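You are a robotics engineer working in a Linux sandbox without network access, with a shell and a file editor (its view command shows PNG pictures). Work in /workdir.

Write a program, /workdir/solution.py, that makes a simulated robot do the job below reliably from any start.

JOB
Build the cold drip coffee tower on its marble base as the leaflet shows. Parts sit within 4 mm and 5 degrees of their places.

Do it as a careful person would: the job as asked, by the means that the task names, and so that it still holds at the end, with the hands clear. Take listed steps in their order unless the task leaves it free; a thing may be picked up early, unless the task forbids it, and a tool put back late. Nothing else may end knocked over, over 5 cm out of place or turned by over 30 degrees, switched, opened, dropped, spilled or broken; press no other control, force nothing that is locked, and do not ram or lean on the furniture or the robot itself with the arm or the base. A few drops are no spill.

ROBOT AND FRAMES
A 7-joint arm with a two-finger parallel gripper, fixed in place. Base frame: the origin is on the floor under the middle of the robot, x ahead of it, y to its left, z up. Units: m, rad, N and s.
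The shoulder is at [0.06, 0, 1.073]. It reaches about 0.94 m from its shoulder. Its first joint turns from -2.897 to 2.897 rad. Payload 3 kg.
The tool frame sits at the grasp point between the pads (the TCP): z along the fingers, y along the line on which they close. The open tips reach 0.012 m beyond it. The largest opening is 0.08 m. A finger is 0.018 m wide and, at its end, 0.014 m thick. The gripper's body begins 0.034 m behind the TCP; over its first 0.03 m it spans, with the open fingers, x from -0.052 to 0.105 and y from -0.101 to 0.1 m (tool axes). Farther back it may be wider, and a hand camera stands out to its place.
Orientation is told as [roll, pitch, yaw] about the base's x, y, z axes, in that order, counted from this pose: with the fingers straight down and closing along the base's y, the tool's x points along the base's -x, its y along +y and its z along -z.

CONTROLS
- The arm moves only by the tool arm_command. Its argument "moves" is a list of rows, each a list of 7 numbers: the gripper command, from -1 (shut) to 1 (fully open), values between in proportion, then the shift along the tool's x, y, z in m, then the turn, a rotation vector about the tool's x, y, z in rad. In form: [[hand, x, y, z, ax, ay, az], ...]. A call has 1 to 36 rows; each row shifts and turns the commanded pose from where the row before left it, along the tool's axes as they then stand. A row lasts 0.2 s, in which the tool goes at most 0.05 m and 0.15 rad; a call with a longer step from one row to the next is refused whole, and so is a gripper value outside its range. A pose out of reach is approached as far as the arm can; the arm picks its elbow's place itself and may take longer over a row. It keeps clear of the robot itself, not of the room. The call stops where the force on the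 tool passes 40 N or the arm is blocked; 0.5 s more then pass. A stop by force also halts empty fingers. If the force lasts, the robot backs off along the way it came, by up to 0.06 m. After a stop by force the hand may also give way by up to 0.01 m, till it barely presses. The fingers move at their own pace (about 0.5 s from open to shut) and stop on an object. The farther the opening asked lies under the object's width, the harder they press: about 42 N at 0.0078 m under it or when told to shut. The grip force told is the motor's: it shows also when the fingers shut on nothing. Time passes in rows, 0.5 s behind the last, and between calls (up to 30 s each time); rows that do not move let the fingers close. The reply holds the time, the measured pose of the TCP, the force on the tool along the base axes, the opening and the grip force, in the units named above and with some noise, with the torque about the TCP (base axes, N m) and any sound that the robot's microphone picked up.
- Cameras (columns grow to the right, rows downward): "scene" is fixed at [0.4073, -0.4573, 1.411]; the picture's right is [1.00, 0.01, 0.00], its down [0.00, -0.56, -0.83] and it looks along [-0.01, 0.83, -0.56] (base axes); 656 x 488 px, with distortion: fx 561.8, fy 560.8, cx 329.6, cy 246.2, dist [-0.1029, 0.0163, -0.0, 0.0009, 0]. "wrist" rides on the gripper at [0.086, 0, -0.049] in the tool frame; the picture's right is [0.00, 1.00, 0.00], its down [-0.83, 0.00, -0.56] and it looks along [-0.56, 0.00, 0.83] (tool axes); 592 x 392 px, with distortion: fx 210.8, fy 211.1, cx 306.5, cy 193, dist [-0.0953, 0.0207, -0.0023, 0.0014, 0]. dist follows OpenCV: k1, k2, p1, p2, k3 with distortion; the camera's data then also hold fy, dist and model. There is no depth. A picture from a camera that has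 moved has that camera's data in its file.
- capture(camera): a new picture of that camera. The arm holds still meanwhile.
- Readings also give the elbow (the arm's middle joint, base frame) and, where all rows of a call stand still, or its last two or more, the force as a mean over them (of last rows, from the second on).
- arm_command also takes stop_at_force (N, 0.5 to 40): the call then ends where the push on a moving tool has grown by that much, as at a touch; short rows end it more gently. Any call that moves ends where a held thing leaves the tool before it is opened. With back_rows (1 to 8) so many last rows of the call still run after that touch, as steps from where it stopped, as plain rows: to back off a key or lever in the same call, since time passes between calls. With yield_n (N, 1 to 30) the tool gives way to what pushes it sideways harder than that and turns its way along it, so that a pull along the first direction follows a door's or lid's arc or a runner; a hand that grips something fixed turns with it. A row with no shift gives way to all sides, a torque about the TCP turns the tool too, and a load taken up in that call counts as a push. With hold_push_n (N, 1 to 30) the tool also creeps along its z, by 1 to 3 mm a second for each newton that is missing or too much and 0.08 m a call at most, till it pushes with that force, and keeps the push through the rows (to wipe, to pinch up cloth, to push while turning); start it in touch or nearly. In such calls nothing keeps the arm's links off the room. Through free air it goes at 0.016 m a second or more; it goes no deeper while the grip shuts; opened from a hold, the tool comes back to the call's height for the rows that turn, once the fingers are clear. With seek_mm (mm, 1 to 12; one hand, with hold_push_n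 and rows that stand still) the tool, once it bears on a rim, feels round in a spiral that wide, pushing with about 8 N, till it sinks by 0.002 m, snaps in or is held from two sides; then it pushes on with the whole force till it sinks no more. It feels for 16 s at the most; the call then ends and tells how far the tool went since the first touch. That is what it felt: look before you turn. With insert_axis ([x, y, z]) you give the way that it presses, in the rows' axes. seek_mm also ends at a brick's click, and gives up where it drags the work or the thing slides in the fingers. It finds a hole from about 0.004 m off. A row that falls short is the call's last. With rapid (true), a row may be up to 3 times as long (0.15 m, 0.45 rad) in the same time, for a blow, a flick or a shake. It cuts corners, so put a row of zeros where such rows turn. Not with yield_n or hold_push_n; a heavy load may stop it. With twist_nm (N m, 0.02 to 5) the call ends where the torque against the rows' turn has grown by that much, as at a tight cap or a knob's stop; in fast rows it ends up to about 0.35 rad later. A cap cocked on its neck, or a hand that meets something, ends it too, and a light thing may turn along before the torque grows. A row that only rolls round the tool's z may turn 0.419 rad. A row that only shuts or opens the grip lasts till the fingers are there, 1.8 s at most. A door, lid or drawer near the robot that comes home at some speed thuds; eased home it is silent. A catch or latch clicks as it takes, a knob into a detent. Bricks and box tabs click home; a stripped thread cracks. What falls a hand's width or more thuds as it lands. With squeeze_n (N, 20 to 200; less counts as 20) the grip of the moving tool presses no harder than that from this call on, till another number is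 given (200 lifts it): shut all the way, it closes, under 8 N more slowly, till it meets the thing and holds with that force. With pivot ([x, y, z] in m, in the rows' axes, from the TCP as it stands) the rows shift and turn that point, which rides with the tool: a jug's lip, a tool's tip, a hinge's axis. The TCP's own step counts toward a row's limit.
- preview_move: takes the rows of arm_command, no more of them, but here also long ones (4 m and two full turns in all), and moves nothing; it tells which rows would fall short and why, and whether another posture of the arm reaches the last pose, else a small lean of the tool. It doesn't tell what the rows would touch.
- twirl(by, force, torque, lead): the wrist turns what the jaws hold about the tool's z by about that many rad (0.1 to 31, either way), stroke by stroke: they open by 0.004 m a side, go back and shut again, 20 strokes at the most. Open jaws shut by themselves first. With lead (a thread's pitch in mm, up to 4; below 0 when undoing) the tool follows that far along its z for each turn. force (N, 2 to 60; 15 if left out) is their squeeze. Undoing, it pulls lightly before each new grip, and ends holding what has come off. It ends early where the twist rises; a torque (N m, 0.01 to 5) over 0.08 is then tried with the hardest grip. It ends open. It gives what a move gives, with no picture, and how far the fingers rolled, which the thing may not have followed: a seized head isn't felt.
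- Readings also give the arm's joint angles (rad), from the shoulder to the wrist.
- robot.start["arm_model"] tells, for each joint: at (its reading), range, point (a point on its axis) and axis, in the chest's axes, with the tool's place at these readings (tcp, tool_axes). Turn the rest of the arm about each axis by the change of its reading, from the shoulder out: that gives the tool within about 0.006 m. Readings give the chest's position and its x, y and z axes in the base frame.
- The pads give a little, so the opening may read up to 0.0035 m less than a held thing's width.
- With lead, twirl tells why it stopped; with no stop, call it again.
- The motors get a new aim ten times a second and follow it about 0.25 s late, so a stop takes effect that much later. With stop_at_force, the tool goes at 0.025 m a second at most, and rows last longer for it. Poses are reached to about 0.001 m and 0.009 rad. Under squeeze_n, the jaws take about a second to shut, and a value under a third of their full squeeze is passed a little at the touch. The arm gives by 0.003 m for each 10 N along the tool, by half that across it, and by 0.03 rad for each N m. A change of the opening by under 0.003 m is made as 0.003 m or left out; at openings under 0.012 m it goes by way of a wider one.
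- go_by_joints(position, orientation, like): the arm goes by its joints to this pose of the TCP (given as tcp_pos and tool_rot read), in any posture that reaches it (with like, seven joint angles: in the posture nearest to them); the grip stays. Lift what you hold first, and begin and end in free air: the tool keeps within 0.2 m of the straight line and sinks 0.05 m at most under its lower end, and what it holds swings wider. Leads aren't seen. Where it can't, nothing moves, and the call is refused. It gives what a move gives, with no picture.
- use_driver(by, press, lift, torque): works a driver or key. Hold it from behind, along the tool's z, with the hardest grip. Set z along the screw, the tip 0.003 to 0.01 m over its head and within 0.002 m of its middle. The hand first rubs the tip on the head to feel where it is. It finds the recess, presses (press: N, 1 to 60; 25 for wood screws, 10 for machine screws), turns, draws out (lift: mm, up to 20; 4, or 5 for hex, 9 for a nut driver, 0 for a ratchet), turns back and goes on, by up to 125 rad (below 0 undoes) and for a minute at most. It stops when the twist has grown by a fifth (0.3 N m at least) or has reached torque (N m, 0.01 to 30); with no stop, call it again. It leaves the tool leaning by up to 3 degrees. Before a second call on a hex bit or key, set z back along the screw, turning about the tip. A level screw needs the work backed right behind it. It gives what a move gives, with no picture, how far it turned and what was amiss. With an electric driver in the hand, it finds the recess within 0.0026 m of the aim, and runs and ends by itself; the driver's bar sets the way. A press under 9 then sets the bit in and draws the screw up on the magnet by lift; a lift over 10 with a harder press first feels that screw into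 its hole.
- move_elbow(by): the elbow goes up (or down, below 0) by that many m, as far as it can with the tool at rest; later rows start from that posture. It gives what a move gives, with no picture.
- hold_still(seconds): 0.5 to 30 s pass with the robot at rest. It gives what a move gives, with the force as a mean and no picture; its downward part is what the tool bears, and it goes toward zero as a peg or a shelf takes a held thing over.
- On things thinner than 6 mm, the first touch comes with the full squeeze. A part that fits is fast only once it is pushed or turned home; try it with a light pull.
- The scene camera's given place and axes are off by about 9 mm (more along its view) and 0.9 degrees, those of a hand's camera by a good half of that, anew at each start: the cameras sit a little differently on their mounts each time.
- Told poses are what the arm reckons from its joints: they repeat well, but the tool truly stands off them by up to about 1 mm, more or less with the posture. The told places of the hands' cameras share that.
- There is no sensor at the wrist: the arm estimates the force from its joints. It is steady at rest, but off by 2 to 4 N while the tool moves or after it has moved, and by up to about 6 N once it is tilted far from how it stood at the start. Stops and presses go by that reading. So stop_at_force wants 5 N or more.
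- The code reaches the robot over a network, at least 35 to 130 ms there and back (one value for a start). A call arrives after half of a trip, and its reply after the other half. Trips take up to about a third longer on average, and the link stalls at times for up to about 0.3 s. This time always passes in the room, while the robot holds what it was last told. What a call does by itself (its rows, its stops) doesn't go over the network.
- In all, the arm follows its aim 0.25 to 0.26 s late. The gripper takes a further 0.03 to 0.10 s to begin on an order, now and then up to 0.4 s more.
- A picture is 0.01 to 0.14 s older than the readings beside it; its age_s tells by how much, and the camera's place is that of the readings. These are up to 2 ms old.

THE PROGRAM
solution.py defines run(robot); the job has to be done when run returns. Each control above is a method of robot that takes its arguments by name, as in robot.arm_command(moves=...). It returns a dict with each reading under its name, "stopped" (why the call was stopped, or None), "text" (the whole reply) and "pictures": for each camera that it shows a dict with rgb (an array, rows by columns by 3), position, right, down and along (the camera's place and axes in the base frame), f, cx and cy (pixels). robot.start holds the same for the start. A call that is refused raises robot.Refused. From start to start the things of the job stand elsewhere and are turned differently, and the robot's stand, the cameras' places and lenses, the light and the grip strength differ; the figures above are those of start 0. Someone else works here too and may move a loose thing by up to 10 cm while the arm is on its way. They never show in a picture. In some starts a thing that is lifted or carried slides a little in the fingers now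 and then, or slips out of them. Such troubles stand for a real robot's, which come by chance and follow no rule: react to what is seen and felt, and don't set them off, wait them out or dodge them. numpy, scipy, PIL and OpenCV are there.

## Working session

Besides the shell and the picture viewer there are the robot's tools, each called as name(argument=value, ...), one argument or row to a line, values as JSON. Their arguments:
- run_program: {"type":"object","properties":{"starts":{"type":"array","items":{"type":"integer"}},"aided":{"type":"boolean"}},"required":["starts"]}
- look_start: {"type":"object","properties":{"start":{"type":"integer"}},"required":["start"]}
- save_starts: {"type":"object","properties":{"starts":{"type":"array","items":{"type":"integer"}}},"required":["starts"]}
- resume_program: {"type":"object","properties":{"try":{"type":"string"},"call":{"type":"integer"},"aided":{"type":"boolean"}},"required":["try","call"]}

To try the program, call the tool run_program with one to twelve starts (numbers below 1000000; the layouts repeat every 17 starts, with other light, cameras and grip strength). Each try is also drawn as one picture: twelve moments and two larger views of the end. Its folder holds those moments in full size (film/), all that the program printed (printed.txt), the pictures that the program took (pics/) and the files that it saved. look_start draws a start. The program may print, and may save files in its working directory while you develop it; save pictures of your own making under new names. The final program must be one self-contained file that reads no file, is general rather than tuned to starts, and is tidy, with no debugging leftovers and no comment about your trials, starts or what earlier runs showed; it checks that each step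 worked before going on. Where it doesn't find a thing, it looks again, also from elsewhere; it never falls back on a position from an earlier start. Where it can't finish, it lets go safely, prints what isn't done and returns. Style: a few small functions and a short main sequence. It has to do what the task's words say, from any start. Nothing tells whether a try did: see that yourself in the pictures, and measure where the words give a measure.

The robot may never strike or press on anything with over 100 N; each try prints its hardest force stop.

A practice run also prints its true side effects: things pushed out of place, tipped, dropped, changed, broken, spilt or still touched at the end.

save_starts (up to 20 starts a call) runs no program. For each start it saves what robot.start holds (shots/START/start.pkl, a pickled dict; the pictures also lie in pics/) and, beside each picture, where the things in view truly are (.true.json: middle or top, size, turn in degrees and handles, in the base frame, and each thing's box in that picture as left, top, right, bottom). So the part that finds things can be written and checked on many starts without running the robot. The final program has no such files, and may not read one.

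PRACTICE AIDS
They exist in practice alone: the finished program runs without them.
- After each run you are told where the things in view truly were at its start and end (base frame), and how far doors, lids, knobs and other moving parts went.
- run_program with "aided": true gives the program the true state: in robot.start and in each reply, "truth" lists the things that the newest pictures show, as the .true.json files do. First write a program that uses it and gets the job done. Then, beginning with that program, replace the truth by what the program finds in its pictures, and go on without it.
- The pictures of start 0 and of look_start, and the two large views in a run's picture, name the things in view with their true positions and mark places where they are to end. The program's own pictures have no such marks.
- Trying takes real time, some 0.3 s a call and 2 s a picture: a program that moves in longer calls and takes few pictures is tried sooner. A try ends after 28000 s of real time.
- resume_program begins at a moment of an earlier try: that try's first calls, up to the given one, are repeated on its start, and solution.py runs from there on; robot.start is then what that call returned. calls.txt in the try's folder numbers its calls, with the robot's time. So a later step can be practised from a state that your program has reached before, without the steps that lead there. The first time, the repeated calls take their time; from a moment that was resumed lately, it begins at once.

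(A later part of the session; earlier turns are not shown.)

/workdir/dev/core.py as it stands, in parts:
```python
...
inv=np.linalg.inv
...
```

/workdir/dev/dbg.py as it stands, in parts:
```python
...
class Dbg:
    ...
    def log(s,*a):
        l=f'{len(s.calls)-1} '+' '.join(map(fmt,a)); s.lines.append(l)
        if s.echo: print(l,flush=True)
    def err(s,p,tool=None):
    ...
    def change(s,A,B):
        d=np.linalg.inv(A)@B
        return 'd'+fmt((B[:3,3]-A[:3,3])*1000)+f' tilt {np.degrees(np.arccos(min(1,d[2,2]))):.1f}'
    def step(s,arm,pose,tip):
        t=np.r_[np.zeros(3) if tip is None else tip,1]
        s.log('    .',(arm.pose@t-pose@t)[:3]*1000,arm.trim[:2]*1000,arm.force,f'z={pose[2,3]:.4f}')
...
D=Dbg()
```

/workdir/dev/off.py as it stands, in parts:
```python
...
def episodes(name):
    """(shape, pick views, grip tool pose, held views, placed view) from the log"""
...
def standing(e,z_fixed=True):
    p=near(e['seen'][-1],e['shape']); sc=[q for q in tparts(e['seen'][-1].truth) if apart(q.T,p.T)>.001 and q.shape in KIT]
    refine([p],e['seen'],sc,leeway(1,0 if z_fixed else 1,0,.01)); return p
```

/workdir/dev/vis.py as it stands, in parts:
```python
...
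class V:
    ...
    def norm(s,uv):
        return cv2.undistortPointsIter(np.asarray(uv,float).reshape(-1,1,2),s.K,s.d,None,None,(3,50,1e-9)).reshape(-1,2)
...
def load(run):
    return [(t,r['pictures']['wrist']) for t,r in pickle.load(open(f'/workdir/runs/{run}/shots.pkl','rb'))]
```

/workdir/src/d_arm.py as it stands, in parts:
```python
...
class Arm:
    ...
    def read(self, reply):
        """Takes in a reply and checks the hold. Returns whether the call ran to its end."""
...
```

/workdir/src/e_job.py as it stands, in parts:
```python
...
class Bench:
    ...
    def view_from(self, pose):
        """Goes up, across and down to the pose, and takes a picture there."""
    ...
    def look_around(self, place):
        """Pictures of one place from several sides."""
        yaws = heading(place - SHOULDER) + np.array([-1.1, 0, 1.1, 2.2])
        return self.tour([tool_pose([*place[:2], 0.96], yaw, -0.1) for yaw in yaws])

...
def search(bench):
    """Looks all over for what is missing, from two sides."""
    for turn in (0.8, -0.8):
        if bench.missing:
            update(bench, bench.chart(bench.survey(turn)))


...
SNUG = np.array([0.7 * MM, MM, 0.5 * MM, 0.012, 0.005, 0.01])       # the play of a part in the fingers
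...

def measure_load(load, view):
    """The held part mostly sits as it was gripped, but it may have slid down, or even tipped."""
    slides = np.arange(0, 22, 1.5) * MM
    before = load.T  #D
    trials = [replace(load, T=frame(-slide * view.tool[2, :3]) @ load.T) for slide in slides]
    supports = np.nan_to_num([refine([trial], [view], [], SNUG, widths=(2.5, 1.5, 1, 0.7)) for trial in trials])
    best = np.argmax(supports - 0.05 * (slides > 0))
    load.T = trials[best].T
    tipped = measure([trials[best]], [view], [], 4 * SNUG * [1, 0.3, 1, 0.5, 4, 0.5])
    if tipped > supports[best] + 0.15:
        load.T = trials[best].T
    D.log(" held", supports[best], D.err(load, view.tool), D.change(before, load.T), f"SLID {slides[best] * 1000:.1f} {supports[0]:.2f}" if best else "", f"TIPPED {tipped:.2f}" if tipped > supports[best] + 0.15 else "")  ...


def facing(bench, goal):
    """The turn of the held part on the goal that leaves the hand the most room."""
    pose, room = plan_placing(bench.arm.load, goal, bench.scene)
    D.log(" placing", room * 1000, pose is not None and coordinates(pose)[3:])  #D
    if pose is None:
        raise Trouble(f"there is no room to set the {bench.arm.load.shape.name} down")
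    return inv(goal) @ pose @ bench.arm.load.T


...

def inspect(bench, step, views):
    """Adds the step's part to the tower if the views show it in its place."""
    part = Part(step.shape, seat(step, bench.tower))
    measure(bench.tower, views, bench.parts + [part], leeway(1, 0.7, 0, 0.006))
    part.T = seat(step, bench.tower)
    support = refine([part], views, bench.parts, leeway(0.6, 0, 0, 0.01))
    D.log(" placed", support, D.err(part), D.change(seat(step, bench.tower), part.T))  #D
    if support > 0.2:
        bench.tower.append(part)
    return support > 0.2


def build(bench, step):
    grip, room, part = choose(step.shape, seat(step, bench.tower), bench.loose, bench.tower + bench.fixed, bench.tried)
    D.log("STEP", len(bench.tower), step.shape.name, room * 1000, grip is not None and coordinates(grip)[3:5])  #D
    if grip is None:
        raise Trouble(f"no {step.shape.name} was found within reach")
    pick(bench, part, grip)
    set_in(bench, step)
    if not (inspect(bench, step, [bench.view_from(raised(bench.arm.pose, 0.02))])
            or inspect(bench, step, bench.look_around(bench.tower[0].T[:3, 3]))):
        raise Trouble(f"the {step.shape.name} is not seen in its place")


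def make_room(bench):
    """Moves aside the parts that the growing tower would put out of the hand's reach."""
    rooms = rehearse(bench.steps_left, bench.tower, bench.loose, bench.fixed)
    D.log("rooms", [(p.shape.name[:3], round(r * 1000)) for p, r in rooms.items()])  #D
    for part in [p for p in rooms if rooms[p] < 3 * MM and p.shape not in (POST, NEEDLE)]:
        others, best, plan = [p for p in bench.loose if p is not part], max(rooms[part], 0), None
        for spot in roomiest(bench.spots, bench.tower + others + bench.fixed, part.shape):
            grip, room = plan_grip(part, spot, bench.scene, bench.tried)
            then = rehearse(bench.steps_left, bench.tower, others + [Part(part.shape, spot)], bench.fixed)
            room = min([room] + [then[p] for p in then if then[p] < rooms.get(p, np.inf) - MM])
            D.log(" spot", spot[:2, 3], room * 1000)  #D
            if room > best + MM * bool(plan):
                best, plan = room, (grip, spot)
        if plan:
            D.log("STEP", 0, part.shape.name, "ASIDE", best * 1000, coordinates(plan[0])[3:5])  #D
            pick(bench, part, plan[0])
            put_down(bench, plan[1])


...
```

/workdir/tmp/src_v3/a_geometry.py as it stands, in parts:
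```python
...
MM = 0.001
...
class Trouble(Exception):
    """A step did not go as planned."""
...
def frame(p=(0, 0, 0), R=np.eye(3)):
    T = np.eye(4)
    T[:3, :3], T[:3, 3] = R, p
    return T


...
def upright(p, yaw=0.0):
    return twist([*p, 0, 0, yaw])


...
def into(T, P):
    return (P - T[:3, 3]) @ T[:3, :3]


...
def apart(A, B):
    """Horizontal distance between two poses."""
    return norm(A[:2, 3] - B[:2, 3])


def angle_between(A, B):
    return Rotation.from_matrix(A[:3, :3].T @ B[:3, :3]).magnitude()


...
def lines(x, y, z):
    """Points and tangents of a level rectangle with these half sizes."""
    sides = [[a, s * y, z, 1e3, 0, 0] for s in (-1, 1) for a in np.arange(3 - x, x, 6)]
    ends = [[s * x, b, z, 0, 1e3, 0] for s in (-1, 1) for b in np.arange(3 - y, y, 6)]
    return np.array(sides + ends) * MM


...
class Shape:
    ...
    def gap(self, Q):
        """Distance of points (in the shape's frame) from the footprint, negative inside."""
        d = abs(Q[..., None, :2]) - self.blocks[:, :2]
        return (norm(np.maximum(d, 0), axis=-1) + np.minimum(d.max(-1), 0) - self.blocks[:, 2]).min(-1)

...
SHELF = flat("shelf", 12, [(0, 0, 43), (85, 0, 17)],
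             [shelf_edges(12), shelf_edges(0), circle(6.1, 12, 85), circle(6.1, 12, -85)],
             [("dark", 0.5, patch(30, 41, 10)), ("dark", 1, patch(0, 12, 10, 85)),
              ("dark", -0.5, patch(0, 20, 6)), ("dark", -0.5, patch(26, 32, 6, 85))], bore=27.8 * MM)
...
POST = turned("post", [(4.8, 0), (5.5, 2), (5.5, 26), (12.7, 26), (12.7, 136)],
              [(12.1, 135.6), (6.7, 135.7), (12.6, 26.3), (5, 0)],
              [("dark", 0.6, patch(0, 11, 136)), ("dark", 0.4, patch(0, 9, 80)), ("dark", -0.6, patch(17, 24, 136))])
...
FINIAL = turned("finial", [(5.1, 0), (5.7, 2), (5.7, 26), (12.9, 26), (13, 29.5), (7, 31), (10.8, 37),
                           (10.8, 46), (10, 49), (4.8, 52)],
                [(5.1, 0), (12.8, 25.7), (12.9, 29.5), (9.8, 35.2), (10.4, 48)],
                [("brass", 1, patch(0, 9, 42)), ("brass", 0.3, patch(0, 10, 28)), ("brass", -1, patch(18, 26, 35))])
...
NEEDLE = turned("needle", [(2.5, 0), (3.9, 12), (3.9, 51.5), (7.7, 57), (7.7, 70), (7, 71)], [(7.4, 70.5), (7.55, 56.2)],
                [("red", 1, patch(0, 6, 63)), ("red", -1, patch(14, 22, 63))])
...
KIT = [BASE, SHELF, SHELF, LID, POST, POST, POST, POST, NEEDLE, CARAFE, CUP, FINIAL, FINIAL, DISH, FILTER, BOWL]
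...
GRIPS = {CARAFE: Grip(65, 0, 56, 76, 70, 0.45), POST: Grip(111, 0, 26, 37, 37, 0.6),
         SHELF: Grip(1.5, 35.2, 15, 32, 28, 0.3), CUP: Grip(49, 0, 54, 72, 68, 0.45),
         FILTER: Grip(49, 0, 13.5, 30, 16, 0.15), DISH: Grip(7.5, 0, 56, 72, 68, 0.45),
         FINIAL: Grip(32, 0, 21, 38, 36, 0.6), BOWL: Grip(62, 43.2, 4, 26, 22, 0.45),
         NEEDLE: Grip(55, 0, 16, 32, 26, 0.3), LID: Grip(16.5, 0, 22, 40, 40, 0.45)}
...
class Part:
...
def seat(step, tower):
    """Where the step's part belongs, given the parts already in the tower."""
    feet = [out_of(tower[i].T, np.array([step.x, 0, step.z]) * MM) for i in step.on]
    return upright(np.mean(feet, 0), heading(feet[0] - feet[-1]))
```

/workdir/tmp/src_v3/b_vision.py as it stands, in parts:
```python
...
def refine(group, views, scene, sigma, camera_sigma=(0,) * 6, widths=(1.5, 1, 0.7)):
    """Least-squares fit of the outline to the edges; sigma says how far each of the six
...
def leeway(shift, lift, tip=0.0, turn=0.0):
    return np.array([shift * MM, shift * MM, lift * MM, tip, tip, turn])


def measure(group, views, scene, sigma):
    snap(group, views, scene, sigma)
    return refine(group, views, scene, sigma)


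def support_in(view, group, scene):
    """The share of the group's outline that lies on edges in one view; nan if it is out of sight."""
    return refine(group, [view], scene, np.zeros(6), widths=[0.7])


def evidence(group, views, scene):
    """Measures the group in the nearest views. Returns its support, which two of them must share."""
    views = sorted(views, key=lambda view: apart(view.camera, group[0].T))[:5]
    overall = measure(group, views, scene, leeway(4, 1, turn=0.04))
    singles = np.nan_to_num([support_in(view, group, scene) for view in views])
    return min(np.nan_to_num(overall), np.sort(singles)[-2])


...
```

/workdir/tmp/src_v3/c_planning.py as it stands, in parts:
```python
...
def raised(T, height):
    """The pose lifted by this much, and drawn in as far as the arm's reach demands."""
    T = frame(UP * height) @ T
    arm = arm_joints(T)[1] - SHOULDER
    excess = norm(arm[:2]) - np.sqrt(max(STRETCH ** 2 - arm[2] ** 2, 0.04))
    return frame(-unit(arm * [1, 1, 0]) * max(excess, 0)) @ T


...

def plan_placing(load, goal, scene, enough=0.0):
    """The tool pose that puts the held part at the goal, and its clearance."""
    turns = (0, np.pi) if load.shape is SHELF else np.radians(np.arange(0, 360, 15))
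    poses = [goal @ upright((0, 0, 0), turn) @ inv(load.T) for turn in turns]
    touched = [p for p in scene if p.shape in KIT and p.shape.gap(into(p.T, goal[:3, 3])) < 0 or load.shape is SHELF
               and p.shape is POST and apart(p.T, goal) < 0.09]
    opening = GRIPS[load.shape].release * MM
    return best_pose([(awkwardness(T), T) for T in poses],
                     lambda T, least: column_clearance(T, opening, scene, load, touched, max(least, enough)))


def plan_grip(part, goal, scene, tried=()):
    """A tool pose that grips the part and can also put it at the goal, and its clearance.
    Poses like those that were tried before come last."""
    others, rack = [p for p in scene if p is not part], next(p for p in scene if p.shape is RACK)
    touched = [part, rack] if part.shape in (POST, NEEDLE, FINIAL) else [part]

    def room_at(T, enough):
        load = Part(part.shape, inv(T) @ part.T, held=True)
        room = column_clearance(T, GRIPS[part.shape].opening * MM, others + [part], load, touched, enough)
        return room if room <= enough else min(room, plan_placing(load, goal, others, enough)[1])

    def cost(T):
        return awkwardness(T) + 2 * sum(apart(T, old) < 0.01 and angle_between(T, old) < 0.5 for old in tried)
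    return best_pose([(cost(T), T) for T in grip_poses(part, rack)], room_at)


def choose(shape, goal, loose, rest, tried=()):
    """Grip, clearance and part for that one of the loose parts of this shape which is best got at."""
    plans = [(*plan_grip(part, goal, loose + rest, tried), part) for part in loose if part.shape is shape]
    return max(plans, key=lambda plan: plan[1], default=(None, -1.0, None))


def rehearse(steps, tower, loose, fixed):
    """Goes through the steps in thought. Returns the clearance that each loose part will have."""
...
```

```bash
cd /workdir; python3 - <<'E'
p='src/b_vision.py'; s=open(p).read()
s=s.replace('''def support_in(view, group, scene):''','''def refit(part, poses, views, scene, sigma):
    """Fits the part from each of these poses, and keeps the first fit unless another is clearly better."""
    trials = [replace(part, T=T) for T in poses]
    supports = np.nan_to_num([refine([trial], views, scene, sigma, widths=(2.5, 1.5, 1, 0.7)) for trial in trials])
    best = np.argmax(supports - 0.04 * (np.arange(len(trials)) > 0))
    part.T = trials[best].T
    return supports[best]


def swivels(part):
    """The part's pose and, unless it is round, some that are turned about its axis."""
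    angles = sorted(np.arange(-10, 11) * 0.02, key=abs) if part.shape.profile is None else [0]
    return [part.T @ upright((0, 0, 0), angle) for angle in angles]


def support_in(view, group, scene):''')
open(p,'w').write(s)
p='src/e_job.py'; s=open(p).read()
a=s.index('def measure_load'); b=s.index('def facing')
s=s[:a]+'''def measure_load(load, view):
    """The held part mostly sits as it was gripped, but it may have slid down, swivelled or tipped."""
    before = load.T  #D
    refit(load, [frame(-slide * view.tool[2, :3]) @ load.T for slide in np.arange(0, 22, 1.5) * MM], [view], [], SNUG)
    support, tipped = refit(load, swivels(load), [view], [], SNUG), replace(load)
    if (other := measure([tipped], [view], [], 4 * SNUG * [1, 0.3, 1, 0.5, 4, 0.5])) > support + 0.1:
        load.T = tipped.T
    D.log(" held", support, D.err(load, view.tool), D.change(before, load.T), "SLID" if norm((before - load.T)[:3, 3]) > 3 * MM or angle_between(before, load.T) > 0.035 else "", f"tipped {other:.2f}" if load.T is tipped.T else "")  #D


'''+s[b:]
open(p,'w').write(s)
E
cat dev/h6.py; cat > dev/s1.py <<'E'
from off import *
import sys
shapes=sys.argv[1].split(',')
for name in sys.argv[2:]:
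    job,E=episodes(name)
    for e in E:
        if e['shape'].name not in shapes or not e['held'] or e['grip'] is None: continue
        p=standing(e); load=Part(p.shape,inv(e['grip'])@p.T,held=True)
        for v in e['held'][:2]:
            D.truth=v.truth; t=time.time(); measure_load(load,v); print(name,v.i,p.shape.name,D.lines[-1][3:],f'{time.time()-t:.1f}s',flush=True)
E
cd dev; OMP_NUM_THREADS=1 timeout 500 python3 s1.py shelf 023_start113 023_start111 023_start109 023_start106 022_start103 022_start104
```

```text
from off import *
BY={s.name:s for s in KIT}
def cases():
    for r,n,T,raw,lens,tool,mount,w,tr,i in sorted(pickle.load(open('../tmp/held.pkl','rb')),key=lambda c:c[1]):
        v=View(dict(lens,rgb=raw),tool,w,mount); v.raw=raw; v.truth=tr; v.i=i; D.truth=tr
        yield r[-2:]+f':{i}',Part(BY[n],T,True),v
if __name__=='__main__':
  S=np.arange(-15,19,3); print(' '*16,S); last=None
  for tag,load,v in cases():
    down=-v.tool[2,:3]; sup=[]
    for s in S:
        q=replace(load,T=frame(down*s*MM)@load.T); sup.append(refine([q],[v],[],np.array([.7*MM,.7*MM,.7*MM,.004,.005,.01])))
    if (load.shape,tag[:2])!=last: print(f'{load.shape.name:7s}{tag:7s}',' '.join(f'{x*100:3.0f}' for x in sup))
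    last=load.shape,tag[:2]
023_start113 207 shelf  held 0.551 <-0.4 0.3 0.6 y-0.7 T2> d[1.19 -0.47 0.30] tilt 1.3  tipped 0.71 0.4s
023_start113 209 shelf  held 0.699 <-0.9 -0.3 -0.4 y-0.6> d[0.01 -0.00 -0.01] tilt 0.0   0.4s
023_start113 465 shelf  held 0.666 <-1.0 0.1 -0.2 y-0.4> d[0.26 -0.64 -0.09] tilt 0.2 SLID  0.4s
023_start113 467 shelf  held 0.667 <-0.2 0.1 0.4 y-0.3> d[0.10 -0.00 -0.04] tilt 0.1   0.4s
023_start111 213 shelf  held 0.653 <-0.3 0.7 -0.4 y0.0> d[2.24 0.02 0.74] tilt 0.1 SLID  0.5s
023_start111 215 shelf  held 0.638 <-0.7 0.0 -0.4 y-0.2> d[-0.01 -0.00 0.01] tilt 0.1   0.5s
023_start111 475 shelf  held 0.772 <-0.1 0.0 -0.4 y-0.3> d[0.12 0.37 0.49] tilt 0.2   0.4s
023_start111 477 shelf  held 0.755 <0.4 0.4 -0.5 y0.3> d[-0.04 0.03 0.05] tilt 0.1   0.4s
023_start109 247 shelf  held 0.705 <-0.4 0.8 -0.7 y-0.5> d[1.26 0.46 0.81] tilt 0.4 SLID  0.4s
023_start109 249 shelf  held 0.704 <0.2 -0.4 -0.6 y0.2> d[0.04 -0.10 -0.10] tilt 0.1   0.4s
023_start109 497 shelf  held 0.755 <0.5 -0.1 -0.5 y-0.1> d[0.31 0.60 0.56] tilt 0.2   0.3s
023_start109 499 shelf  held 0.721 <0.5 0.2 -0.4 y0.1> d[-0.06 0.06 0.06] tilt 0.1   0.4s
023_start106 206 shelf  held 0.553 <0.8 0.5 -2.1 y-0.7> d[1.16 1.30 1.79] tilt 0.3   0.4s
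023_start106 208 shelf  held 0.566 <0.7 -0.3 -2.3 y-0.6 T1> d[-0.10 0.09 0.08] tilt 0.1   0.4s
023_start106 466 shelf  held 0.574 <0.9 -0.5 -1.5 y-0.2> d[-0.57 1.52 2.11] tilt 0.3   0.4s
023_start106 468 shelf  held 0.611 <1.3 0.3 -1.5 y0.3> d[0.10 -0.07 -0.10] tilt 0.1   0.4s
022_start103 212 shelf  held 0.476 <-0.5 0.8 -0.3 y0.2 T2> d[1.28 0.21 0.59] tilt 1.6  tipped 0.70 0.5s
022_start103 214 shelf  held 0.678 <-0.0 0.5 0.4 y-0.4> d[0.00 -0.00 0.00] tilt 0.0   0.5s
022_start103 478 shelf  held 0.767 <-0.5 1.1 -0.5 y-0.3> d[0.50 0.25 0.02] tilt 0.1   0.5s
022_start103 480 shelf  held 0.75 <-0.1 0.5 0.1 y-0.2> d[-0.04 -0.00 0.02] tilt 0.0   0.5s
022_start104 212 shelf  held 0.635 <0.6 -0.2 -0.3 y-0.6> d[1.26 -0.02 0.39] tilt 0.1   0.4s
022_start104 214 shelf  held 0.618 <-0.2 0.3 -0.0 y-0.4> d[-0.09 0.07 0.06] tilt 0.1   0.4s
022_start104 517 shelf  held 0.606 <-0.1 0.5 -0.1 y0.6> d[1.45 -0.15 0.38] tilt 0.2 SLID  0.4s
022_start104 519 shelf  held 0.625 <0.0 -0.0 -0.7 y-0.1> d[-0.01 -0.02 0.04] tilt 0.0   0.4s
```

```bash
cd /workdir; python3 - <<'E'
p='src/e_job.py'; s=open(p).read()
a=s.index('def inspect'); b=s.index('def build')
s=s[:a]+'''def inspect(bench, step):
    """Looks at the part that was just set in, from several sides if need be."""
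    view, part = bench.view_from(raised(bench.arm.pose, 0.02)), Part(step.shape, seat(step, bench.tower))
    measure(bench.tower, [view], bench.parts + [part], leeway(1, 0.7, 0, 0.006))
    goal = part.T = seat(step, bench.tower)
    support = refit(part, swivels(part), [view], bench.parts, leeway(0.6, 0, 0, 0.01))
    D.log(" placed", support, D.err(part), D.change(goal, part.T))  #D
    bench.loose.append(part)
    if not (support > 0.2 or evidence([part], [view] + bench.look_around(goal[:3, 3]), bench.tower) > 0.2):
        bench.loose.remove(part)
        raise Trouble(f"the {step.shape.name} is not seen in its place")
    if apart(part.T, goal) > 3 * MM or step.shape is SHELF and angle_between(part.T, goal) > 0.025:
        raise Trouble(f"the {step.shape.name} sits askew")
    bench.tower.append(bench.loose.pop())


'''+s[b:]
a=s.index('    if not (inspect(bench, step, ['); b=s.index('def make_room')
s=s[:a]+'    inspect(bench, step)\n\n\n'+s[b:]
open(p,'w').write(s)
p='src/c_planning.py'; s=open(p).read()
s=s.replace('''def plan_placing(load, goal, scene, enough=0.0):''','''def beneath(shape, T, scene):
    """The parts that one of this shape stands on or in at T."""
    return [p for p in scene if p.shape in KIT and p.shape.gap(into(p.T, T[:3, 3])) < 0
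            or shape is SHELF and p.shape is POST and apart(p.T, T) < 0.09 and p.top < T[2, 3] + 5 * MM]


def plan_placing(load, goal, scene, enough=0.0):''')
s=s.replace('''    touched = [p for p in scene if p.shape in KIT and p.shape.gap(into(p.T, goal[:3, 3])) < 0 or load.shape is SHELF
               and p.shape is POST and apart(p.T, goal) < 0.09]
    opening = GRIPS[load.shape].release * MM
''','''    touched, opening = beneath(load.shape, goal, scene), GRIPS[load.shape].release * MM
''')
s=s.replace('''    touched = [part, rack] if part.shape in (POST, NEEDLE, FINIAL) else [part]
''','''    touched = [part] + beneath(part.shape, part.T, others) + [rack] * (part.shape in (POST, NEEDLE, FINIAL))
''')
s=s.replace('''    """Grip, clearance and part for that one of the loose parts of this shape which is best got at."""
    plans = [(*plan_grip(part, goal, loose + rest, tried), part) for part in loose if part.shape is shape]
''','''    """Grip, clearance and part for that one of the loose parts of this shape which is best got at.
    One that sits askew on the goal has to be taken first."""
    parts = [part for part in loose if part.shape is shape]
    plans = [(*plan_grip(part, goal, loose + rest, tried), part)
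             for part in [p for p in parts if apart(p.T, goal) < 0.02] or parts]
''')
open(p,'w').write(s)
E
python3 dev/build.py; grep -h placed runs/02[23]_*/log.txt | python3 -c "
import sys,re,numpy as np
A=[]
for l in sys.stdin:
    m=re.search(r'placed (\S+) <.*> d\[(\S+) (\S+) ',l)
    if m: A.append([float(m[1]),np.hypot(float(m[2]),float(m[3]))])
A=np.array(A); print(len(A),np.percentile(A[:,0],[0,1,5,50]),np.percentile(A[:,1],[50,95,99,100]))"; grep -h placed runs/02[23]_*/log.txt | sort -k3 -n | head -8
```

```text
1275 lines
297 [0.112   0.27388 0.3388  0.492  ] [0.38910153 0.84333817 1.11912727 1.3473678 ]
775  placed 0.112 <4.3 1.1 -0.3> d[0.21 -0.09 0.00] tilt 0.0
791  placed 0.117 <5.2 2.0 0.2> d[0.03 -0.52 0.00] tilt 0.0
352  placed 0.247 <1.3 0.5 0.4> d[-0.65 -0.02 0.00] tilt 0.0
321  placed 0.275 <0.3 0.7 0.6> d[-0.37 -0.45 0.00] tilt 0.0
631  placed 0.278 <-0.0 0.3 -1.5> d[-0.35 -0.76 0.00] tilt 0.0
643  placed 0.294 <-0.4 0.6 -0.0 T3> d[-1.23 0.55 0.00] tilt 0.0
663  placed 0.294 <-0.0 0.0 0.2> d[0.61 0.55 0.00] tilt 0.0
660  placed 0.296 <0.7 0.4 -0.1> d[-0.14 0.12 -0.00] tilt 0.0
```

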